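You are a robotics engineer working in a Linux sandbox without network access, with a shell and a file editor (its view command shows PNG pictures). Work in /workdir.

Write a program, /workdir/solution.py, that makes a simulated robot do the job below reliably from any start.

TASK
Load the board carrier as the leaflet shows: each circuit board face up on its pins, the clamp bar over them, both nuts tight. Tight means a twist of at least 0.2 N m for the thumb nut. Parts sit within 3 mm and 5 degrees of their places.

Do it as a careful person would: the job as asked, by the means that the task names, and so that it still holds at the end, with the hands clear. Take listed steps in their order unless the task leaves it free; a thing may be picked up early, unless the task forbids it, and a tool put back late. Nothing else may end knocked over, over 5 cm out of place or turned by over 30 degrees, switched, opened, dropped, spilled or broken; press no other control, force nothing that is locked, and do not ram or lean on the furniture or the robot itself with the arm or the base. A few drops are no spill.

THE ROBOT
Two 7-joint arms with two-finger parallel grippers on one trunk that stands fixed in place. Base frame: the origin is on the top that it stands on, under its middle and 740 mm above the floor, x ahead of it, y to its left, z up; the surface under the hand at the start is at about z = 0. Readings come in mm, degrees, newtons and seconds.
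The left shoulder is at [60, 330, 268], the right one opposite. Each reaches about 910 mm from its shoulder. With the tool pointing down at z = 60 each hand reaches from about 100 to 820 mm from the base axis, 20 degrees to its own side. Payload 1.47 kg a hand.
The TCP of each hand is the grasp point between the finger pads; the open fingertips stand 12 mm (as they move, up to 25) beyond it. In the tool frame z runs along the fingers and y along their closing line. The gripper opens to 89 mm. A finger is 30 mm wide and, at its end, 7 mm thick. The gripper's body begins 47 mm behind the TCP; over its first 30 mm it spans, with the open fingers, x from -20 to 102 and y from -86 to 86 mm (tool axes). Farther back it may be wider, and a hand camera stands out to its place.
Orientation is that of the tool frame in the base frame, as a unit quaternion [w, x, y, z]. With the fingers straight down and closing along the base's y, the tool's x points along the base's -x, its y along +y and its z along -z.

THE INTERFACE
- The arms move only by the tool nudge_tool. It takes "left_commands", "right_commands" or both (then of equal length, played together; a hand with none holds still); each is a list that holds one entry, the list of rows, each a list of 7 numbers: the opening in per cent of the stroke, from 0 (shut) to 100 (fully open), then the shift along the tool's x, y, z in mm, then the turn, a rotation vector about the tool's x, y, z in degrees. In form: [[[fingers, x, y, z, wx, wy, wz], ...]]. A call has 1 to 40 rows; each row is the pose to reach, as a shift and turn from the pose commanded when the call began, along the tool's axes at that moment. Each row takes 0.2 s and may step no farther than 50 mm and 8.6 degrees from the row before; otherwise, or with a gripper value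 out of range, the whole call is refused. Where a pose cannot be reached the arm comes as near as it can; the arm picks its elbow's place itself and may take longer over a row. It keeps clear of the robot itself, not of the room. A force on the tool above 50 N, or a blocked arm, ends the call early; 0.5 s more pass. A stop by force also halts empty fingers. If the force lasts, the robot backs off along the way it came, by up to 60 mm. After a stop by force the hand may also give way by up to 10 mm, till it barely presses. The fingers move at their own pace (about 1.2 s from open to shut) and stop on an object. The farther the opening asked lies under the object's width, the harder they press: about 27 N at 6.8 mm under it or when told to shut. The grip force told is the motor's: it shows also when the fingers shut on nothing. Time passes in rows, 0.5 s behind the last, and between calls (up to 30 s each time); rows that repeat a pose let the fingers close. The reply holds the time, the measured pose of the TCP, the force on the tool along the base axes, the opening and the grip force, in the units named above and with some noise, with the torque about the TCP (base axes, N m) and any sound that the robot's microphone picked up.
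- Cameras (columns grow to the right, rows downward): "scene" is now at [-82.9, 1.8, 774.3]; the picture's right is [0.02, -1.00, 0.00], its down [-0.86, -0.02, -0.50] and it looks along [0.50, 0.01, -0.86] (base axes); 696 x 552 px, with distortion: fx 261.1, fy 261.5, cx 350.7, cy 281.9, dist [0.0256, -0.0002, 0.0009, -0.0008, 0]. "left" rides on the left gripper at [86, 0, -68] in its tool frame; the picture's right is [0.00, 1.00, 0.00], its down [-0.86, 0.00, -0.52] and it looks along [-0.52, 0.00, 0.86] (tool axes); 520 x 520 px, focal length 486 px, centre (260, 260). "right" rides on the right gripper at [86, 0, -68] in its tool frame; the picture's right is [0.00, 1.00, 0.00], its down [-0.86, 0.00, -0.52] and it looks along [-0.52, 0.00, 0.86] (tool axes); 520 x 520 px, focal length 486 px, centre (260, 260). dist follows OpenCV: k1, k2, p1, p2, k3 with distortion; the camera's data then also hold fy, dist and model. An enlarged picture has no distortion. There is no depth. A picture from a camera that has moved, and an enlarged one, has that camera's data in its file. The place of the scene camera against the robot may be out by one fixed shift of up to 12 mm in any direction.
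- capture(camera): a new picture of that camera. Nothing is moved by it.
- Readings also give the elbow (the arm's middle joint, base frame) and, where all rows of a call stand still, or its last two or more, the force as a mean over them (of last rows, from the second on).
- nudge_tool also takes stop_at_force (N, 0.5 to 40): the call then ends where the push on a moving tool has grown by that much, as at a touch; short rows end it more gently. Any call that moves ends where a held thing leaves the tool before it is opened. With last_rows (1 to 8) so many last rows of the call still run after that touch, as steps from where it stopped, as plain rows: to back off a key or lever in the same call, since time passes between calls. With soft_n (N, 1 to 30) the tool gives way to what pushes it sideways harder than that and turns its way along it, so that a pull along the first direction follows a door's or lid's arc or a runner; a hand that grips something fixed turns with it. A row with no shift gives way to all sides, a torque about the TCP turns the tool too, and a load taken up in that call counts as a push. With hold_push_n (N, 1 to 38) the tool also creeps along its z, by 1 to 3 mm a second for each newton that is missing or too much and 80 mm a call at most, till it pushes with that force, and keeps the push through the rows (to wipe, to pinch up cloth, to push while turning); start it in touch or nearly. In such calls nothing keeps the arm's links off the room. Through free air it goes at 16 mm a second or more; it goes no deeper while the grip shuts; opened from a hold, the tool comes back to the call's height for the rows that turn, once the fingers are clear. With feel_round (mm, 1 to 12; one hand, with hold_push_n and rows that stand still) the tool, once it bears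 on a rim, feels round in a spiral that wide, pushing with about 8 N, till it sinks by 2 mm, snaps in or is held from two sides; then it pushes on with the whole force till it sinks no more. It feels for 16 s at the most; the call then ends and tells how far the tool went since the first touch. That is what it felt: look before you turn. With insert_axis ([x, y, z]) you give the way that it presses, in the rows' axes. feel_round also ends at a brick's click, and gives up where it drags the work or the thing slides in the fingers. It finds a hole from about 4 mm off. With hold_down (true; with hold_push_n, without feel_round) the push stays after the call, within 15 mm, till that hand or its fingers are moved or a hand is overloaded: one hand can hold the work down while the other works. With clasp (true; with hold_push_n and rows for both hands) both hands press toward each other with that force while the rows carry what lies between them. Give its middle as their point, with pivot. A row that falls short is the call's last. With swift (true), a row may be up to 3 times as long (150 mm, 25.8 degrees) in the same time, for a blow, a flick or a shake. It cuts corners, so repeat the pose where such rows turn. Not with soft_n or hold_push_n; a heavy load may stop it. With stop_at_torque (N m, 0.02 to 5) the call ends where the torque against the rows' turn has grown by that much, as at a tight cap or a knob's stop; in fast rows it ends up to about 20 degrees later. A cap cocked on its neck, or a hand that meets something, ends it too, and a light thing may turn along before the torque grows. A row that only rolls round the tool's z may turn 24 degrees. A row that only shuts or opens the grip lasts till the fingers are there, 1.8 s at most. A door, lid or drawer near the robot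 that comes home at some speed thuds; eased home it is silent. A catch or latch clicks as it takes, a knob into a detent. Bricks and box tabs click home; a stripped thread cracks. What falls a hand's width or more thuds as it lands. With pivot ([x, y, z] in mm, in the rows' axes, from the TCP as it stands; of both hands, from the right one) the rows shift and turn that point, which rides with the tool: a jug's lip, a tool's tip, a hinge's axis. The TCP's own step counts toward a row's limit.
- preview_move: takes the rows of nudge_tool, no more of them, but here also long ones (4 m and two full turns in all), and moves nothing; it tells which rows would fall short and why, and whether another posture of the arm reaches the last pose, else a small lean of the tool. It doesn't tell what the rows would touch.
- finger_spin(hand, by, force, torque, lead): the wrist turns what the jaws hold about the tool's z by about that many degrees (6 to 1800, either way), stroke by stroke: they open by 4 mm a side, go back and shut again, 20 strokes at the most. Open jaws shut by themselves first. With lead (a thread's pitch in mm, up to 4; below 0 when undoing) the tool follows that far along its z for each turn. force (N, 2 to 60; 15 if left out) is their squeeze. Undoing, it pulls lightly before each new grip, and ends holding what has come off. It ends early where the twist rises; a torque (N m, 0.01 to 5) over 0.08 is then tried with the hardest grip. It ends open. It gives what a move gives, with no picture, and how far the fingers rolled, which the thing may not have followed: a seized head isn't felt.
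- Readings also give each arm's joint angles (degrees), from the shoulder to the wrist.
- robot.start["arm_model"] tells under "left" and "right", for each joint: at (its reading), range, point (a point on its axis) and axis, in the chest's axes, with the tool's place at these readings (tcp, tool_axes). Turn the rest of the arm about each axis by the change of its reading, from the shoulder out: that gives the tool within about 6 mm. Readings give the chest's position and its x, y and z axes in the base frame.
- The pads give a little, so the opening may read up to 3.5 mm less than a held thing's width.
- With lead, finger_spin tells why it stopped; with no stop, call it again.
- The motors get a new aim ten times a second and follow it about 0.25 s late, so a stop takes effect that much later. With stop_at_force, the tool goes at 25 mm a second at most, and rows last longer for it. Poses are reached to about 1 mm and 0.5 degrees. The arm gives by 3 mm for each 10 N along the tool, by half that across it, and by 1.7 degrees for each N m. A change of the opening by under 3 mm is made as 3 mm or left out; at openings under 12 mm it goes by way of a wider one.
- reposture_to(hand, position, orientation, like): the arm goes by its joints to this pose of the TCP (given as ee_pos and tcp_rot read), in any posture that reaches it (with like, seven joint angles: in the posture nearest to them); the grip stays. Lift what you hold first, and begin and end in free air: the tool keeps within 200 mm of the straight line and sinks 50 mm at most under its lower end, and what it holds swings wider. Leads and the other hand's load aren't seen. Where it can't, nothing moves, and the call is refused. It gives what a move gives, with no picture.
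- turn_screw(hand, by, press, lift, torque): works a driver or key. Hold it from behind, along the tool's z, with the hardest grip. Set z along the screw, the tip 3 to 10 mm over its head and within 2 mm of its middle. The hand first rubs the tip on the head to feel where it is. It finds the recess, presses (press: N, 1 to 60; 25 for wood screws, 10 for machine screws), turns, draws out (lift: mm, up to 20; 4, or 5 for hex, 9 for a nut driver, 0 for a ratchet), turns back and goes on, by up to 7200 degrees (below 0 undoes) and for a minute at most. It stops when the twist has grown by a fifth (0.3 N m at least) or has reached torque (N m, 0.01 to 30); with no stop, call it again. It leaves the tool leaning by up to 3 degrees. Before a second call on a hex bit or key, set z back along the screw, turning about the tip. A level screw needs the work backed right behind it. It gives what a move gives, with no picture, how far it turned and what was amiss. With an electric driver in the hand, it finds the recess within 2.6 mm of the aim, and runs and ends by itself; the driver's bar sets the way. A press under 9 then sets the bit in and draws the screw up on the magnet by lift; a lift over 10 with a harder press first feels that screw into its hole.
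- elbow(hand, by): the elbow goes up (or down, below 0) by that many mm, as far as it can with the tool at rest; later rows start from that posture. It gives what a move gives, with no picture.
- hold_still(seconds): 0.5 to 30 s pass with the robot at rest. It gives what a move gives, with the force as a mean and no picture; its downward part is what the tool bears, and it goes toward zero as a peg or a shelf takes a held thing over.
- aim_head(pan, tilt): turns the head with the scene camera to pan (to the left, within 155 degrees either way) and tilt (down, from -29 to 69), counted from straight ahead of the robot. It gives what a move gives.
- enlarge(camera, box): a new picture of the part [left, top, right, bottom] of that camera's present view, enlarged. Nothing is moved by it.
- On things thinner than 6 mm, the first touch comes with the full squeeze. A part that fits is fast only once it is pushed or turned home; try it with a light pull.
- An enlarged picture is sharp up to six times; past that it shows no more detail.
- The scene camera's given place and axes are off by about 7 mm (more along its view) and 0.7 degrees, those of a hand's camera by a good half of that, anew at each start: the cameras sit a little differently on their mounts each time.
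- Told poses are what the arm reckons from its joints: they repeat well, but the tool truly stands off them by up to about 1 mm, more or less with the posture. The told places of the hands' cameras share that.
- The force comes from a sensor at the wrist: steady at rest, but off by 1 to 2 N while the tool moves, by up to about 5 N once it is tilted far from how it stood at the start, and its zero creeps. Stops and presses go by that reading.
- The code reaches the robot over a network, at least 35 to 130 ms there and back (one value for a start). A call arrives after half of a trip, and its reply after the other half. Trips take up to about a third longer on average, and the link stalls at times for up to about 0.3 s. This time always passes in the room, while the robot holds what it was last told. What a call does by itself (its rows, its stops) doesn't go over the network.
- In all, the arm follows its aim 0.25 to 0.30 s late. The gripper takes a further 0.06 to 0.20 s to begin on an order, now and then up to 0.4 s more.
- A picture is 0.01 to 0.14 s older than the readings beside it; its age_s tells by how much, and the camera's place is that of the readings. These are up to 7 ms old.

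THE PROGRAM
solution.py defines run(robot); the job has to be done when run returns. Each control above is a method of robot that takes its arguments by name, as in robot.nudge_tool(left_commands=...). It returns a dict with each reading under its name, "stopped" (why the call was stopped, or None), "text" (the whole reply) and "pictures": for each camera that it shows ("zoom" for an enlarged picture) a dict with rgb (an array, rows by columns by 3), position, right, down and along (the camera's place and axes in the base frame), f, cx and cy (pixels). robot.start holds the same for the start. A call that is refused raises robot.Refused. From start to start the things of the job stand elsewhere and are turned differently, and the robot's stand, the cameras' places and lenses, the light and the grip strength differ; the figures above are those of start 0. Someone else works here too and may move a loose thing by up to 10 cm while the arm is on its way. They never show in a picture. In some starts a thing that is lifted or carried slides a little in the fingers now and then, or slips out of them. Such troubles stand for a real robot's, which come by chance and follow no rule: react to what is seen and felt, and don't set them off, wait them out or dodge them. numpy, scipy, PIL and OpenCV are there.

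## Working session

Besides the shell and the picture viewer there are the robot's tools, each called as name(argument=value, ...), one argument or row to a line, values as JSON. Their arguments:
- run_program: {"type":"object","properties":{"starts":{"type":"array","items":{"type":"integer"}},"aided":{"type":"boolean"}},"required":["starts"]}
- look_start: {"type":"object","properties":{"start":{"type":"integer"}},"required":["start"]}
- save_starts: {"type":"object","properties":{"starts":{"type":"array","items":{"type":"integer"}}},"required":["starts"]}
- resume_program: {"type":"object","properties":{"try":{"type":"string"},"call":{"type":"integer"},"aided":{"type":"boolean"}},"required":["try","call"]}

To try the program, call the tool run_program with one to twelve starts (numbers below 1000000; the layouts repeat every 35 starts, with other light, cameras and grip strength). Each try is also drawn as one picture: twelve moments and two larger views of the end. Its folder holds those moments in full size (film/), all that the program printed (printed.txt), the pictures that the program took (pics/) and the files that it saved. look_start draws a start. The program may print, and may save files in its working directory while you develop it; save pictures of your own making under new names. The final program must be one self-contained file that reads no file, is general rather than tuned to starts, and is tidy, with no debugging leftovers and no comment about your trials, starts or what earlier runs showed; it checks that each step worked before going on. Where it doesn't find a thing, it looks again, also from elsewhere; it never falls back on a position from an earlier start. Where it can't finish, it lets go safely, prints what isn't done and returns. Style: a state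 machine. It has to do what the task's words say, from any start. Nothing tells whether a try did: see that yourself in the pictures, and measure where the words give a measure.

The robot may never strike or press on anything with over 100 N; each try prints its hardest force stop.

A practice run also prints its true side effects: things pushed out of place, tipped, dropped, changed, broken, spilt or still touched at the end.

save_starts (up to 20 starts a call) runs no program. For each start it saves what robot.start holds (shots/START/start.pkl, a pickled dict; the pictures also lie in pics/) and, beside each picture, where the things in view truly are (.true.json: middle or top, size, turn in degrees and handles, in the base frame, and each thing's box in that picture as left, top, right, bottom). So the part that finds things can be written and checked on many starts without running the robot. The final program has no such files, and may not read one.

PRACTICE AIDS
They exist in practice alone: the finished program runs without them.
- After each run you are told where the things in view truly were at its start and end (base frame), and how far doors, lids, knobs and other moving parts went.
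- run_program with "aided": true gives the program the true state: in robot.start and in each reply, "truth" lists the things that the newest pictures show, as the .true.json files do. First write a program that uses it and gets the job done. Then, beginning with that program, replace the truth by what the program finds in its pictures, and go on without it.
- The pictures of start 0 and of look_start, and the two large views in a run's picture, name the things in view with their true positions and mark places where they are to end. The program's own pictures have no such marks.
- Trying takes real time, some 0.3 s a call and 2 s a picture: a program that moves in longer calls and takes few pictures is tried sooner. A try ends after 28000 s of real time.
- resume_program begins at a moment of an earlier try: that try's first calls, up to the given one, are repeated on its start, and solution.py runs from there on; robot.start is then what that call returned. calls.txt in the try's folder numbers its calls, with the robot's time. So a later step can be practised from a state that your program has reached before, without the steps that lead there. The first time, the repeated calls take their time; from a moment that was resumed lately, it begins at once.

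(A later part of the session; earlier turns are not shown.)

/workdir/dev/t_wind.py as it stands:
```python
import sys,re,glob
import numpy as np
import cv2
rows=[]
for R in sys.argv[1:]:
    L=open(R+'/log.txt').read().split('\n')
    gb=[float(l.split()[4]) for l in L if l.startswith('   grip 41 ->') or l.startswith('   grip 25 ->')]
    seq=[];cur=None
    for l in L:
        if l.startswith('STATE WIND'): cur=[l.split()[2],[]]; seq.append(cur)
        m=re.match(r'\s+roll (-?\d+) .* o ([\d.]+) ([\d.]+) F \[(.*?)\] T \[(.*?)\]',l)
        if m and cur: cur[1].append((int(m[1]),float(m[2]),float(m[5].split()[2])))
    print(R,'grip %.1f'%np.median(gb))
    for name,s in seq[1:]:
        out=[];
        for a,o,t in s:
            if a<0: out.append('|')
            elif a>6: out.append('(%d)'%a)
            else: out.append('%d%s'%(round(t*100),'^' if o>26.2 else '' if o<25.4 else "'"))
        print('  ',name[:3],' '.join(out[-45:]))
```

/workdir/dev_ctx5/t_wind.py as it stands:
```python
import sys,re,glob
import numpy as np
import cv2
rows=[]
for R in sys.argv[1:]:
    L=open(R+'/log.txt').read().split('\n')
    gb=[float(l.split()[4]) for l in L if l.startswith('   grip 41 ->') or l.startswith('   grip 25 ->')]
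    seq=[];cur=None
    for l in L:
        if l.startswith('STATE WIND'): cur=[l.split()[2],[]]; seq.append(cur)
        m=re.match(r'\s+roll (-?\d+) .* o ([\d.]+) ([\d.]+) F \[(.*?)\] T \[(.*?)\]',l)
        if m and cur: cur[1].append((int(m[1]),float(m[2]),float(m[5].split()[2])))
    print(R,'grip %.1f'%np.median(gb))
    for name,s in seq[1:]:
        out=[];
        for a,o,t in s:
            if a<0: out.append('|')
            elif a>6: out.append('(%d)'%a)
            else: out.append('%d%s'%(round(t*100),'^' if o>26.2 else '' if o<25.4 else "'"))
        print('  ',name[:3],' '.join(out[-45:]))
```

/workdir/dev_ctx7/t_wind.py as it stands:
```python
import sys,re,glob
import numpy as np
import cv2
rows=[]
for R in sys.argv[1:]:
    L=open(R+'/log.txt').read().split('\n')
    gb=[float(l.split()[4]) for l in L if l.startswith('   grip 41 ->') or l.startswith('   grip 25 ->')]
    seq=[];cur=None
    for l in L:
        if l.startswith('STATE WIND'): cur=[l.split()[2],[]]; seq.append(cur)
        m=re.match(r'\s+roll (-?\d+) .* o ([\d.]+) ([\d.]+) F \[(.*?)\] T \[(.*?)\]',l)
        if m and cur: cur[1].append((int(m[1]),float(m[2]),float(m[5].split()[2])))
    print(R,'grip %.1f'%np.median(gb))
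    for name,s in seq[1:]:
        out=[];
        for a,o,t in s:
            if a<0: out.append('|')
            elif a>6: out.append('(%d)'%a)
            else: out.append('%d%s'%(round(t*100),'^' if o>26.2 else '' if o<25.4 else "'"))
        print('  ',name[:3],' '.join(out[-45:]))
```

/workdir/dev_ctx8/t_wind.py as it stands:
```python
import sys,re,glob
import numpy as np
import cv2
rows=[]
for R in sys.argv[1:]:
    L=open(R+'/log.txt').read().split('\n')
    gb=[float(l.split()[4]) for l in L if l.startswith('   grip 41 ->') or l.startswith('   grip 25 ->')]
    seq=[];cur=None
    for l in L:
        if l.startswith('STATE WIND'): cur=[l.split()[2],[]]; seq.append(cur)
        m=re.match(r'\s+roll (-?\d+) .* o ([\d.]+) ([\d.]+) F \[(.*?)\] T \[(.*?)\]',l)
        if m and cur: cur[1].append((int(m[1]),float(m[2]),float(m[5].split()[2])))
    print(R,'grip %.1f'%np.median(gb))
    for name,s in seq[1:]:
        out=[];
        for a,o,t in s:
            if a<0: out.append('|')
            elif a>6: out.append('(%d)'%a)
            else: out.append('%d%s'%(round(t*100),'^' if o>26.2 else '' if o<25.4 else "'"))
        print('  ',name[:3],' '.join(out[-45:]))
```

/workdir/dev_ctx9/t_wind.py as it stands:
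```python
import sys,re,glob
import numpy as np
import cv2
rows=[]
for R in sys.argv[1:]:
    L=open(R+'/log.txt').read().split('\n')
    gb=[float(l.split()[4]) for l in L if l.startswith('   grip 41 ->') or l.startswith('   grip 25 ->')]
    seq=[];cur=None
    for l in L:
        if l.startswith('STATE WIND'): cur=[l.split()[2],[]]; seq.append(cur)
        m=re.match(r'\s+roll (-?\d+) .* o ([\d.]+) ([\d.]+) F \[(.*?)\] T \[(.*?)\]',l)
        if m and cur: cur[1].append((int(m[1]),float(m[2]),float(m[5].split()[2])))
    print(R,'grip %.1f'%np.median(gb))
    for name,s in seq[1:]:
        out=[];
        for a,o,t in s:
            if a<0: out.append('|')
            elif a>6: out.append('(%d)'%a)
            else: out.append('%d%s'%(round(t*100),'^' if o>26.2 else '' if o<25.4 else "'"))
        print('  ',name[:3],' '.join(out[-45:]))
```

run_program(
  starts=[248,257,258,259,262,264,268,269,272,273,275,278],
)

```text
start 248: the program ran to its end; ended at 629 s after 382 calls; force stops 0; side effects: none; picture: runs/042_start248/film.png
truly, at the start (base frame, mm): board carrier middle [273.0, -31.0, 20.0], turned -97.0 degrees; narrow circuit board middle [459.0, 322.0, 16.0], turned -84.0 degrees; large circuit board middle [203.0, -283.0, 16.0], turned -105.0 degrees; small circuit board middle [364.0, 312.0, 16.0], turned -84.0 degrees; square circuit board middle [468.0, 239.0, 16.0], turned -84.0 degrees; square circuit board middle [295.0, -308.0, 16.0], turned 75.0 degrees; narrow circuit board middle [181.0, -364.0, 16.0], turned 75.0 degrees; large circuit board middle [373.0, 228.0, 16.0], turned 96.0 degrees; small circuit board middle [273.0, -389.0, 16.0], turned 75.0 degrees; clamp bar middle [461.0, -122.0, 6.0], turned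 -94.0 degrees; thumb nut middle [513.0, 81.0, 9.0], turned -126.0 degrees; thumb nut middle [527.0, -342.0, 9.0], turned 161.0 degrees; board rest middle [416.0, 275.0, 8.0], turned -84.0 degrees; board rest middle [238.0, -336.0, 8.0], turned -105.0 degrees; leaflet middle [669.0, -37.0, 133.0], turned -90.0 degrees
truly, at the end (base frame, mm): board carrier middle [273.0, -31.0, 20.0], turned -97.0 degrees; narrow circuit board middle [330.0, 72.0, 22.0], turned -97.0 degrees; large circuit board middle [322.0, 2.0, 22.0], turned -97.0 degrees; small circuit board middle [303.0, -66.0, 22.0], turned -97.0 degrees; square circuit board middle [294.0, -136.0, 22.0], turned -97.0 degrees; square circuit board middle [253.0, 73.0, 22.0], turned 83.0 degrees; narrow circuit board middle [234.0, 5.0, 22.0], turned 83.0 degrees; large circuit board middle [225.0, -65.0, 22.0], turned 83.0 degrees; small circuit board middle [228.0, -135.0, 22.0], turned 83.0 degrees; clamp bar middle [274.0, -31.0, 29.0], turned -97.0 degrees; thumb nut middle [291.0, 114.0, 44.0], turned -24.0 degrees; thumb nut middle [256.0, -176.0, 43.0], turned -163.0 degrees
grasp: the left hand fell short: None
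approach: the first nut isn't where it was
The carrier is loaded.

start 257: the program ran to its end; ended at 628 s after 385 calls; force stops 0; side effects: none; picture: runs/042_start257/film.png
truly, at the start (base frame, mm): board carrier middle [349.0, 30.0, 20.0], turned -91.0 degrees; narrow circuit board middle [416.0, 370.0, 16.0], turned -104.0 degrees; large circuit board middle [344.0, -227.0, 16.0], turned -122.0 degrees; small circuit board middle [323.0, 393.0, 16.0], turned -104.0 degrees; square circuit board middle [396.0, 288.0, 16.0], turned -104.0 degrees; square circuit board middle [426.0, -277.0, 16.0], turned 58.0 degrees; narrow circuit board middle [300.0, -298.0, 16.0], turned 58.0 degrees; large circuit board middle [303.0, 311.0, 16.0], turned 76.0 degrees; small circuit board middle [382.0, -348.0, 16.0], turned 58.0 degrees; clamp bar middle [476.0, 25.0, 6.0], turned -90.0 degrees; thumb nut middle [515.0, 269.0, 9.0], turned 112.0 degrees; thumb nut middle [524.0, -54.0, 9.0], turned -39.0 degrees; leaflet middle [655.0, 25.0, 133.0], turned -90.0 degrees; board rest middle [359.0, 341.0, 8.0], turned -104.0 degrees; board rest middle [363.0, -288.0, 8.0], turned -122.0 degrees
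truly, at the end (base frame, mm): board carrier middle [348.0, 30.0, 20.0], turned -91.0 degrees; narrow circuit board middle [395.0, 138.0, 22.0], turned -91.0 degrees; large circuit board middle [393.0, 68.0, 22.0], turned -91.0 degrees; small circuit board middle [381.0, -2.0, 22.0], turned -91.0 degrees; square circuit board middle [380.0, -72.0, 22.0], turned -91.0 degrees; square circuit board middle [318.0, 132.0, 22.0], turned 89.0 degrees; narrow circuit board middle [305.0, 61.0, 22.0], turned 89.0 degrees; large circuit board middle [304.0, -8.0, 22.0], turned 89.0 degrees; small circuit board middle [313.0, -78.0, 22.0], turned 89.0 degrees; clamp bar middle [349.0, 29.0, 29.0], turned -91.0 degrees; thumb nut middle [351.0, 176.0, 44.0], turned -176.0 degrees; thumb nut middle [345.0, -116.0, 43.0], turned -35.0 degrees
The carrier is loaded.

start 258: the program ran to its end; ended at 743 s after 464 calls; force stops 0; side effects: none; picture: runs/042_start258/film.png
truly, at the start (base frame, mm): board carrier middle [326.0, 88.0, 20.0], turned -89.0 degrees; narrow circuit board middle [441.0, 450.0, 16.0], turned -67.0 degrees; large circuit board middle [389.0, -144.0, 16.0], turned -91.0 degrees; small circuit board middle [353.0, 412.0, 16.0], turned -67.0 degrees; square circuit board middle [474.0, 373.0, 16.0], turned -67.0 degrees; square circuit board middle [485.0, -146.0, 16.0], turned 89.0 degrees; narrow circuit board middle [388.0, -228.0, 16.0], turned 89.0 degrees; large circuit board middle [386.0, 335.0, 16.0], turned 113.0 degrees; small circuit board middle [484.0, -230.0, 16.0], turned 89.0 degrees; clamp bar middle [458.0, 80.0, 6.0], turned -90.0 degrees; thumb nut middle [253.0, 336.0, 9.0], turned -66.0 degrees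; thumb nut middle [520.0, -14.0, 9.0], turned 179.0 degrees; board rest middle [437.0, -187.0, 8.0], turned -91.0 degrees; board rest middle [413.0, 393.0, 8.0], turned -67.0 degrees; leaflet middle [659.0, 118.0, 133.0], turned -90.0 degrees
truly, at the end (base frame, mm): board carrier middle [326.0, 88.0, 20.0], turned -89.0 degrees; narrow circuit board middle [368.0, 197.0, 22.0], turned -89.0 degrees; large circuit board middle [369.0, 128.0, 22.0], turned -89.0 degrees; small circuit board middle [359.0, 57.0, 22.0], turned -89.0 degrees; square circuit board middle [360.0, -13.0, 22.0], turned -89.0 degrees; square circuit board middle [291.0, 189.0, 22.0], turned 91.0 degrees; narrow circuit board middle [281.0, 118.0, 22.0], turned 91.0 degrees; large circuit board middle [282.0, 48.0, 22.0], turned 91.0 degrees; small circuit board middle [294.0, -21.0, 22.0], turned 91.0 degrees; clamp bar middle [326.0, 88.0, 29.0], turned -89.0 degrees; thumb nut middle [323.0, 234.0, 44.0], turned 95.0 degrees; thumb nut middle [328.0, -58.0, 43.0], turned -163.0 degrees; leaflet middle [659.0, 118.0, 133.0], turned -90.0 degrees
carry: the left arm was stopped: stopped (left hand): the held thing left the tool; the commanded pose is now the measured one
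verify: the first nut isn't in its seat
grasp: the left hand fell short: stopped in row 5 (left hand): the held thing left the tool; the commanded pose is now the measured one
grasp: the left hand fell short: stopped in row 5 (left hand): the held thing left the tool; the commanded pose is now the measured one
The carrier is loaded.

start 259: the program ran to its end; ended at 644 s after 397 calls; force stops 0; side effects: none; picture: runs/042_start259/film.png
truly, at the start (base frame, mm): board carrier middle [326.0, 58.0, 20.0], turned -90.0 degrees; narrow circuit board middle [358.0, 370.0, 16.0], turned -95.0 degrees; large circuit board middle [210.0, -228.0, 16.0], turned -68.0 degrees; small circuit board middle [263.0, 379.0, 16.0], turned -95.0 degrees; square circuit board middle [350.0, 286.0, 16.0], turned -95.0 degrees; square circuit board middle [299.0, -192.0, 16.0], turned 112.0 degrees; narrow circuit board middle [241.0, -306.0, 16.0], turned 112.0 degrees; large circuit board middle [255.0, 295.0, 16.0], turned 85.0 degrees; small circuit board middle [331.0, -270.0, 16.0], turned 112.0 degrees; clamp bar middle [462.0, 56.0, 6.0], turned 95.0 degrees; thumb nut middle [512.0, 383.0, 9.0], turned 39.0 degrees; thumb nut middle [554.0, -186.0, 9.0], turned -46.0 degrees; leaflet middle [611.0, 79.0, 133.0], turned -90.0 degrees; board rest middle [270.0, -249.0, 8.0], turned -68.0 degrees; board rest middle [307.0, 333.0, 8.0], turned -95.0 degrees
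truly, at the end (base frame, mm): board carrier middle [326.0, 59.0, 20.0], turned -90.0 degrees; narrow circuit board middle [371.0, 168.0, 22.0], turned -90.0 degrees; large circuit board middle [370.0, 97.0, 22.0], turned -90.0 degrees; small circuit board middle [360.0, 28.0, 22.0], turned -90.0 degrees; square circuit board middle [360.0, -42.0, 22.0], turned -90.0 degrees; square circuit board middle [293.0, 160.0, 22.0], turned 90.0 degrees; narrow circuit board middle [283.0, 90.0, 22.0], turned 90.0 degrees; large circuit board middle [283.0, 20.0, 22.0], turned 90.0 degrees; small circuit board middle [294.0, -50.0, 22.0], turned 90.0 degrees; clamp bar middle [327.0, 58.0, 28.0], turned 90.0 degrees; thumb nut middle [326.0, 205.0, 43.0], turned 88.0 degrees; thumb nut middle [326.0, -87.0, 43.0], turned 180.0 degrees; leaflet middle [611.0, 79.0, 133.0], turned -90.0 degrees
insert: the clamp bar isn't seen in the hand
insert: the clamp bar isn't seen in the hand
The carrier is loaded.

start 262: the program ran to its end; ended at 726 s after 435 calls; force stops 0; side effects: none; picture: runs/042_start262/film.png
truly, at the start (base frame, mm): board carrier middle [282.0, -28.0, 20.0], turned -97.0 degrees; narrow circuit board middle [289.0, 338.0, 16.0], turned -85.0 degrees; large circuit board middle [308.0, -276.0, 16.0], turned -115.0 degrees; small circuit board middle [193.0, 329.0, 16.0], turned -85.0 degrees; square circuit board middle [296.0, 254.0, 16.0], turned -85.0 degrees; square circuit board middle [396.0, -317.0, 16.0], turned 65.0 degrees; narrow circuit board middle [273.0, -352.0, 16.0], turned 65.0 degrees; large circuit board middle [201.0, 246.0, 16.0], turned 95.0 degrees; small circuit board middle [360.0, -393.0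, 16.0], turned 65.0 degrees; clamp bar middle [500.0, -122.0, 6.0], turned 94.0 degrees; thumb nut middle [419.0, 298.0, 9.0], turned 15.0 degrees; thumb nut middle [573.0, -327.0, 9.0], turned 153.0 degrees; board rest middle [334.0, -334.0, 8.0], turned -115.0 degrees; leaflet middle [641.0, -52.0, 133.0], turned -91.0 degrees; board rest middle [245.0, 292.0, 8.0], turned -85.0 degrees
truly, at the end (base frame, mm): board carrier middle [282.0, -27.0, 20.0], turned -97.0 degrees; narrow circuit board middle [339.0, 75.0, 22.0], turned -97.0 degrees; large circuit board middle [330.0, 6.0, 22.0], turned -97.0 degrees; small circuit board middle [311.0, -62.0, 22.0], turned -97.0 degrees; square circuit board middle [303.0, -132.0, 22.0], turned -97.0 degrees; square circuit board middle [262.0, 77.0, 22.0], turned 83.0 degrees; narrow circuit board middle [242.0, 9.0, 22.0], turned 83.0 degrees; large circuit board middle [234.0, -61.0, 22.0], turned 83.0 degrees; small circuit board middle [236.0, -131.0, 22.0], turned 83.0 degrees; clamp bar middle [282.0, -27.0, 29.0], turned 83.0 degrees; thumb nut middle [300.0, 117.0, 43.0], turned 79.0 degrees; thumb nut middle [264.0, -172.0, 43.0], turned 73.0 degrees
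carry: the left arm was stopped: stopped (left hand): the held thing left the tool; the commanded pose is now the measured one
The carrier is loaded.

start 264: the program ran to its end; ended at 700 s after 418 calls; force stops 0; side effects: none; picture: runs/042_start264/film.png
truly, at the start (base frame, mm): board carrier middle [285.0, 17.0, 20.0], turned -83.0 degrees; narrow circuit board middle [321.0, 338.0, 16.0], turned -87.0 degrees; large circuit board middle [275.0, -217.0, 16.0], turned -88.0 degrees; small circuit board middle [225.0, 333.0, 16.0], turned -87.0 degrees; square circuit board middle [326.0, 255.0, 16.0], turned -87.0 degrees; square circuit board middle [371.0, -213.0, 16.0], turned 92.0 degrees; narrow circuit board middle [278.0, -301.0, 16.0], turned 92.0 degrees; large circuit board middle [230.0, 249.0, 16.0], turned 93.0 degrees; small circuit board middle [374.0, -297.0, 16.0], turned 92.0 degrees; clamp bar middle [444.0, 47.0, 6.0], turned -89.0 degrees; thumb nut middle [468.0, 365.0, 9.0], turned 3.0 degrees; thumb nut middle [277.0, -390.0, 9.0], turned 22.0 degrees; leaflet middle [607.0, -11.0, 133.0], turned -94.0 degrees; board rest middle [275.0, 294.0, 8.0], turned -87.0 degrees; board rest middle [325.0, -257.0, 8.0], turned -88.0 degrees
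truly, at the end (base frame, mm): board carrier middle [285.0, 18.0, 20.0], turned -83.0 degrees; narrow circuit board middle [315.0, 132.0, 22.0], turned -83.0 degrees; large circuit board middle [324.0, 62.0, 22.0], turned -83.0 degrees; small circuit board middle [322.0, -9.0, 22.0], turned -83.0 degrees; square circuit board middle [330.0, -78.0, 22.0], turned -83.0 degrees; square circuit board middle [240.0, 114.0, 22.0], turned 97.0 degrees; narrow circuit board middle [238.0, 43.0, 22.0], turned 97.0 degrees; large circuit board middle [246.0, -26.0, 22.0], turned 97.0 degrees; small circuit board middle [266.0, -94.0, 22.0], turned 97.0 degrees; clamp bar middle [285.0, 17.0, 29.0], turned -83.0 degrees; thumb nut middle [267.0, 163.0, 44.0], turned 62.0 degrees; thumb nut middle [303.0, -127.0, 43.0], turned 71.0 degrees
The carrier is loaded.

start 268: the program ran to its end; ended at 645 s after 400 calls; force stops 0; side effects: none; picture: runs/042_start268/film.png
truly, at the start (base frame, mm): board carrier middle [302.0, 113.0, 20.0], turned -95.0 degrees; narrow circuit board middle [326.0, 456.0, 16.0], turned -77.0 degrees; large circuit board middle [214.0, -137.0, 16.0], turned -108.0 degrees; square circuit board middle [345.0, 374.0, 16.0], turned -77.0 degrees; square circuit board middle [305.0, -166.0, 16.0], turned 72.0 degrees; narrow circuit board middle [188.0, -217.0, 16.0], turned 72.0 degrees; large circuit board middle [252.0, 352.0, 16.0], turned 103.0 degrees; small circuit board middle [279.0, -246.0, 16.0], turned 72.0 degrees; clamp bar middle [462.0, 274.0, 6.0], turned -86.0 degrees; thumb nut middle [519.0, 325.0, 9.0], turned -102.0 degrees; thumb nut middle [448.0, 45.0, 9.0], turned -175.0 degrees; leaflet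 middle [621.0, 72.0, 133.0], turned -87.0 degrees; board rest middle [289.0, 404.0, 8.0], turned -77.0 degrees
truly, at the end (base frame, mm): board carrier middle [302.0, 112.0, 20.0], turned -95.0 degrees; narrow circuit board middle [354.0, 218.0, 22.0], turned -95.0 degrees; large circuit board middle [349.0, 148.0, 22.0], turned -95.0 degrees; small circuit board middle [332.0, 79.0, 22.0], turned -95.0 degrees; square circuit board middle [326.0, 9.0, 22.0], turned -94.0 degrees; square circuit board middle [277.0, 216.0, 22.0], turned 85.0 degrees; narrow circuit board middle [260.0, 147.0, 22.0], turned 85.0 degrees; large circuit board middle [255.0, 77.0, 22.0], turned 85.0 degrees; small circuit board middle [260.0, 6.0, 22.0], turned 85.0 degrees; clamp bar middle [302.0, 112.0, 29.0], turned -95.0 degrees; thumb nut middle [313.0, 258.0, 44.0], turned 9.0 degrees; thumb nut middle [290.0, -33.0, 43.0], turned 177.0 degrees
grasp: the first nut has been moved
approach: the first nut isn't where it was
The carrier is loaded.

start 269: the program ran to its end; ended at 840 s after 518 calls; force stops 0; side effects: none; picture: runs/042_start269/film.png
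truly, at the start (base frame, mm): board carrier middle [266.0, -16.0, 20.0], turned 90.0 degrees; narrow circuit board middle [294.0, 332.0, 16.0], turned -85.0 degrees; large circuit board middle [274.0, -288.0, 16.0], turned -116.0 degrees; small circuit board middle [198.0, 325.0, 16.0], turned -85.0 degrees; square circuit board middle [300.0, 249.0, 16.0], turned -85.0 degrees; square circuit board middle [360.0, -329.0, 16.0], turned 64.0 degrees; narrow circuit board middle [237.0, -363.0, 16.0], turned 64.0 degrees; large circuit board middle [205.0, 241.0, 16.0], turned 95.0 degrees; small circuit board middle [324.0, -405.0, 16.0], turned 64.0 degrees; clamp bar middle [450.0, 52.0, 6.0], turned -94.0 degrees; thumb nut middle [549.0, 244.0, 9.0], turned -26.0 degrees; thumb nut middle [459.0, -155.0, 9.0], turned -12.0 degrees; board rest middle [299.0, -346.0, 8.0], turned -116.0 degrees; leaflet middle [631.0, -77.0, 133.0], turned -97.0 degrees; board rest middle [249.0, 287.0, 8.0], turned -85.0 degrees
truly, at the end (base frame, mm): board carrier middle [266.0, -16.0, 20.0], turned 90.0 degrees; narrow circuit board middle [223.0, -126.0, 22.0], turned 90.0 degrees; large circuit board middle [223.0, -56.0, 22.0], turned 90.0 degrees; small circuit board middle [233.0, 14.0, 22.0], turned 91.0 degrees; square circuit board middle [232.0, 85.0, 22.0], turned 90.0 degrees; square circuit board middle [299.0, -117.0, 22.0], turned -90.0 degrees; narrow circuit board middle [310.0, -47.0, 22.0], turned -90.0 degrees; large circuit board middle [310.0, 23.0, 22.0], turned -90.0 degrees; small circuit board middle [298.0, 93.0, 22.0], turned -90.0 degrees; clamp bar middle [266.0, -16.0, 28.0], turned -90.0 degrees; thumb nut middle [265.0, 130.0, 43.0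], turned -11.0 degrees; thumb nut middle [267.0, -162.0, 43.0], turned 63.0 degrees
approach: the clamp bar isn't where it was
verify: the second nut isn't in its seat
The carrier is loaded.

start 272: the program ran to its end; ended at 653 s after 387 calls; force stops 0; side effects: none; picture: runs/042_start272/film.png
truly, at the start (base frame, mm): board carrier middle [273.0, 43.0, 20.0], turned -8.0 degrees; narrow circuit board middle [394.0, 442.0, 16.0], turned -87.0 degrees; large circuit board middle [316.0, -171.0, 16.0], turned -105.0 degrees; small circuit board middle [298.0, 437.0, 16.0], turned -87.0 degrees; square circuit board middle [399.0, 358.0, 16.0], turned -87.0 degrees; square circuit board middle [409.0, -196.0, 16.0], turned 75.0 degrees; narrow circuit board middle [295.0, -253.0, 16.0], turned 75.0 degrees; large circuit board middle [303.0, 353.0, 16.0], turned 93.0 degrees; small circuit board middle [388.0, -277.0, 16.0], turned 75.0 degrees; clamp bar middle [476.0, 75.0, 6.0], turned -90.0 degrees; thumb nut middle [273.0, 254.0, 9.0], turned 142.0 degrees; thumb nut middle [183.0, -159.0, 9.0], turned -24.0 degrees; board rest middle [349.0, 398.0, 8.0], turned -87.0 degrees; leaflet middle [638.0, -55.0, 133.0], turned -83.0 degrees; board rest middle [352.0, -224.0, 8.0], turned -105.0 degrees
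truly, at the end (base frame, mm): board carrier middle [273.0, 43.0, 20.0], turned -8.0 degrees; narrow circuit board middle [172.0, 102.0, 22.0], turned -8.0 degrees; large circuit board middle [241.0, 92.0, 22.0], turned -8.0 degrees; small circuit board middle [309.0, 72.0, 22.0], turned -8.0 degrees; square circuit board middle [378.0, 61.0, 22.0], turned -8.0 degrees; square circuit board middle [168.0, 25.0, 22.0], turned 172.0 degrees; narrow circuit board middle [236.0, 4.0, 22.0], turned 172.0 degrees; large circuit board middle [305.0, -6.0, 22.0], turned 172.0 degrees; small circuit board middle [376.0, -5.0, 22.0], turned 172.0 degrees; clamp bar middle [273.0, 43.0, 28.0], turned 172.0 degrees; thumb nut middle [417.0, 22.0, 43.0], turned -159.0 degrees; thumb nut middle [128.0, 64.0, 43.0], turned 60.0 degrees
The carrier is loaded.

start 273: the program ran to its end; ended at 608 s after 366 calls; force stops 0; side effects: none; picture: runs/042_start273/film.png
truly, at the start (base frame, mm): board carrier middle [343.0, 34.0, 20.0], turned -88.0 degrees; narrow circuit board middle [387.0, 377.0, 16.0], turned -88.0 degrees; large circuit board middle [203.0, -255.0, 16.0], turned -73.0 degrees; small circuit board middle [291.0, 373.0, 16.0], turned -88.0 degrees; square circuit board middle [390.0, 293.0, 16.0], turned -88.0 degrees; square circuit board middle [295.0, -227.0, 16.0], turned 107.0 degrees; narrow circuit board middle [228.0, -335.0, 16.0], turned 107.0 degrees; large circuit board middle [294.0, 289.0, 16.0], turned 92.0 degrees; small circuit board middle [319.0, -307.0, 16.0], turned 107.0 degrees; clamp bar middle [499.0, 74.0, 6.0], turned -100.0 degrees; thumb nut middle [475.0, 272.0, 9.0], turned 105.0 degrees;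 thumb nut middle [200.0, 23.0, 9.0], turned 80.0 degrees; board rest middle [341.0, 333.0, 8.0], turned -88.0 degrees; leaflet middle [665.0, 26.0, 133.0], turned -92.0 degrees; board rest middle [261.0, -281.0, 8.0], turned -73.0 degrees
truly, at the end (base frame, mm): board carrier middle [344.0, 34.0, 20.0], turned -87.0 degrees; narrow circuit board middle [383.0, 146.0, 22.0], turned -88.0 degrees; large circuit board middle [386.0, 75.0, 22.0], turned -87.0 degrees; small circuit board middle [378.0, 5.0, 22.0], turned -87.0 degrees; square circuit board middle [382.0, -65.0, 22.0], turned -87.0 degrees; square circuit board middle [306.0, 134.0, 22.0], turned 93.0 degrees; narrow circuit board middle [298.0, 63.0, 22.0], turned 93.0 degrees; large circuit board middle [302.0, -7.0, 22.0], turned 93.0 degrees; small circuit board middle [316.0, -76.0, 22.0], turned 93.0 degrees; clamp bar middle [344.0, 34.0, 29.0], turned -87.0 degrees; thumb nut middle [337.0, 180.0, 43.0], turned 167.0 degrees; thumb nut middle [350.0, -111.0, 43.0], turned 126.0 degrees
The carrier is loaded.

start 275: the program ran to its end; ended at 611 s after 370 calls; force stops 0; side effects: none; picture: runs/042_start275/film.png
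truly, at the start (base frame, mm): board carrier middle [337.0, 72.0, 20.0], turned -88.0 degrees; narrow circuit board middle [359.0, 387.0, 16.0], turned -119.0 degrees; large circuit board middle [231.0, -186.0, 16.0], turned -121.0 degrees; square circuit board middle [319.0, 314.0, 16.0], turned -119.0 degrees; square circuit board middle [313.0, -235.0, 16.0], turned 59.0 degrees; narrow circuit board middle [187.0, -258.0, 16.0], turned 59.0 degrees; large circuit board middle [234.0, 360.0, 16.0], turned 61.0 degrees; small circuit board middle [270.0, -307.0, 16.0], turned 59.0 degrees; clamp bar middle [471.0, 11.0, 6.0], turned -87.0 degrees; thumb nut middle [478.0, 387.0, 9.0], turned -140.0 degrees; thumb nut middle [595.0, -188.0, 9.0], turned 81.0 degrees; board rest middle [297.0, 373.0, 8.0], turned -119.0 degrees; leaflet middle [643.0, 74.0, 133.0], turned -84.0 degrees; board rest middle [250.0, -246.0, 8.0], turned -121.0 degrees
truly, at the end (base frame, mm): board carrier middle [336.0, 73.0, 20.0], turned -88.0 degrees; narrow circuit board middle [377.0, 183.0, 22.0], turned -88.0 degrees; large circuit board middle [379.0, 113.0, 22.0], turned -88.0 degrees; small circuit board middle [371.0, 43.0, 22.0], turned -88.0 degrees; square circuit board middle [373.0, -27.0, 22.0], turned -88.0 degrees; square circuit board middle [300.0, 173.0, 22.0], turned 92.0 degrees; narrow circuit board middle [292.0, 102.0, 22.0], turned 92.0 degrees; large circuit board middle [294.0, 32.0, 22.0], turned 92.0 degrees; small circuit board middle [307.0, -37.0, 22.0], turned 92.0 degrees; clamp bar middle [337.0, 72.0, 29.0], turned -88.0 degrees; thumb nut middle [332.0, 218.0, 43.0], turned -76.0 degrees; thumb nut middle [341.0, -73.0, 43.0], turned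 36.0 degrees
The carrier is loaded.

start 278: the program ran to its end; ended at 625 s after 371 calls; force stops 0; side effects: none; picture: runs/042_start278/film.png
truly, at the start (base frame, mm): board carrier middle [222.0, -26.0, 20.0], turned 84.0 degrees; narrow circuit board middle [292.0, 333.0, 16.0], turned -93.0 degrees; large circuit board middle [364.0, -307.0, 16.0], turned -90.0 degrees; small circuit board middle [196.0, 339.0, 16.0], turned -93.0 degrees; square circuit board middle [287.0, 249.0, 16.0], turned -93.0 degrees; square circuit board middle [460.0, -306.0, 16.0], turned 90.0 degrees; narrow circuit board middle [365.0, -391.0, 16.0], turned 90.0 degrees; large circuit board middle [192.0, 255.0, 16.0], turned 87.0 degrees; small circuit board middle [461.0, -390.0, 16.0], turned 90.0 degrees; clamp bar middle [460.0, -44.0, 6.0], turned -90.0 degrees; thumb nut middle [442.0, 329.0, 9.0], turned 91.0 degrees; thumb nut middle [406.0, 39.0, 9.0], turned -21.0 degrees; leaflet middle [616.0, 53.0, 133.0], turned -94.0 degrees; board rest middle [412.0, -349.0, 8.0], turned -90.0 degrees; board rest middle [242.0, 294.0, 8.0], turned -93.0 degrees
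truly, at the end (base frame, mm): board carrier middle [222.0, -26.0, 20.0], turned 84.0 degrees; narrow circuit board middle [168.0, -131.0, 22.0], turned 84.0 degrees; large circuit board middle [175.0, -61.0, 22.0], turned 84.0 degrees; small circuit board middle [192.0, 8.0, 22.0], turned 84.0 degrees; square circuit board middle [199.0, 77.0, 22.0], turned 84.0 degrees; square circuit board middle [245.0, -130.0, 22.0], turned -95.0 degrees; narrow circuit board middle [263.0, -61.0, 22.0], turned -96.0 degrees; large circuit board middle [270.0, 8.0, 22.0], turned -96.0 degrees; small circuit board middle [265.0, 79.0, 22.0], turned -96.0 degrees; clamp bar middle [222.0, -26.0, 29.0], turned -96.0 degrees; thumb nut middle [236.0, 119.0, 43.0], turned 91.0 degrees; thumb nut middle [208.0, -172.0, 44.0], turned 50.0 degrees
The carrier is loaded.
```

```bash
cd /workdir; ls; ls runs | tail -15; python dev/t_wind.py runs/042_* 2>&1 | tail -40
```

```text
dev
dev_ctx4
dev_ctx5
dev_ctx7
dev_ctx8
dev_ctx9
m0.png
m1.png
m2.png
ns1.txt
ns2.txt
nutfeat.pkl
nutset
pics
runs
shots
solution.py
start0
tab.py
v.png
v2.png
039_start238
040_start237
041_start223
042_start248
042_start257
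042_start258
042_start259
042_start262
042_start264
042_start268
042_start269
042_start272
042_start273
042_start275
042_start278
runs/042_start259 grip nan
   sec (270) (20) | (285) (20) | (280) (20) | (285) (20) | (285) (20) | (285) (20) | (285) (19) | 19
   fir 0' 2' 5' -1' 1 (240) (15) | (108) 7^ 10^ 11^ 14^ 14^ 14^ 16^ 22^ 16^ 25^ 9^ 10^ 0' 22 25 37 26 45 51
   sec 12^ 4^ -6' 27 34' 24^
runs/042_start262 grip nan
   sec (260) (30) | (270) (30) | (270) (30) | (265) (35) | (270) (30) | (270) (30) | (270) (30) | (26) 11^
   fir 1^ 2^ 1^ 1^ 1^ (250) | (119) 2 6 5 7 7 8 9 3 9 12 13 9 15 14 14 12 19 24 20 15 24 33 20 39 26 30'
   sec 37 19' 20^ 11^ 8^ 8^ -2' 2 21' 19^ 15^ 7^ -4^ -7' -3' 39 29'
   fir 16^ 11^ -1' -13 29 27' 17^
runs/042_start264 grip nan
   sec (275) (15) | (199) 1^ 2^ 3^ 1^ 4^ (65) | (290) (15) | (285) (15) | (290) (15) | (290) (15) | (290) (15) | (29) 26
   fir 3 -3 2 (19) 2 2 4 0 14 6 0 15 16 -9 5 14 19 13 8 | 9^ 12^ 9^ 3^ -2' 4 13 9 12 8 25 7 17 25 18 23 25 18 31 39 34 37 19 27' 37^
   sec 8^ -2' 6 48'
runs/042_start268 grip nan
   sec (265) | (300) | (300) | (300) | (300) | (300) | (300) | (66) 18
   fir 1^ 0^ 0^ 3^ 3^ (255) (25) | (125) 4' 10' 10' 7' 11' 10' 10' 12' 12' 10' 11' 11' 11' 12' 15' 19' 21' 16' 13' 10' 22' 16' 24' 18' 22' 30' 29' 34' | 11^ -12' -3 26 42 35' 37^
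   sec 27^ 23^ 12^ 4^ -5' 16 45'
runs/042_start269 grip nan
   sec (280) (25) | (161) 5 3 3 7 6 10
   sec -3 -2 -1 0 -1 -1 (235) (15) | (280) (20) | (280) (20) | (280) (20) | (285) (20) | (106) 1 5 6 13
   fir 2 2 1 1 2 (255) (20) | (68) 8' 4' 8' 7' 6' 8' 12' 13' 16' 19' 19' 24' 26' 26' 18^ 21^
   sec 16^ 15^ 8^ -1' -12 28 16' 20^ 16^ 11^ 0^ -7' 18 15' 17^ 17^ 4^ 2^ -5' -16 26 13' 25^
   fir 14' 19^ 14^ 7^ 3^ -1' 5 25' 13^ 13^ 8^ -5^ -7^ -16' 13 14' 20^ 17^ 10^ 2^ -6' -8 23 21' 18^ 13^ 6^ 3^ -4' 4 18' 22^ 10^ 13^ 4^ 3^ -10' 19 19' | -7^ -12' 17 30' 23^
   sec 16^ 13^ 4^ -2^ -10' 36 26' 24^
runs/042_start272 grip nan
   sec (280) (20) | (285) (20) | (285) (20) | (285) (20) | (285) (20) | (285) (20) | (283) 14^
   fir -2 -3 -3 1 3 (140) | (150) 4 1 4 6 | 4' 7' 4' 7' 6' 9' 13' 6' 10' 7' 8' 13' 12' 13' 16' 23' 21' 26' 19' 28' 26^ 29^
   sec 27^ 24^ 17^ 3^ 2' 3 45
runs/042_start273 grip nan
   sec (280) (25) | (280) (25) | (280) (25) | (280) (25) | (280) (25) | (280) (25) | (280) 4^ 19^
   fir -2 1 -1 4 -2 (235) | 2^ 4^ 0^ 5^ 5^ 7^ 4^ 6^ 1^ 7^ 7^ 8^ 5^ 9^ 6^ 12^ 10^ 16^ 17^ 10^ 18^ 8^ 10^ 6^ -12' 23 13 9 12 17 23 19 18 43
   sec 44 38' 32^
runs/042_start275 grip nan
   sec (260) | (305) | (305) | (305) | (305) | (305) | (305) | (30) 6 9 19
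   fir -2^ 2^ 0^ 0^ 1^ (245) 6 -1 | 5^ 4^ 3^ 5^ (50) 5^ 15^ 4^ 11^ 16^ 14^ 15^ 24^ 2^ 15^ 12^ -2^ -5' 24 24 12 22 20 17 43 47
   sec 44
runs/042_start278 grip nan
   sec (280) (20) | (280) (20) | (280) (20) | (275) (25) | (280) (20) | (280) (25) | (280) (20) | (11) 24
   fir 2' 3 0 1 4 (260) (24) | 8^ 5^ 9^ 11^ 8^ 10^ 11^ 20^ 15^ 13^ 7^ 15^ 13^ 18^ 20^ 19^ 19^ 8^ 5^ -1' 9 27 24 15 26 39 26' 30^
   sec 5^ -7' 13 33' 24^
```

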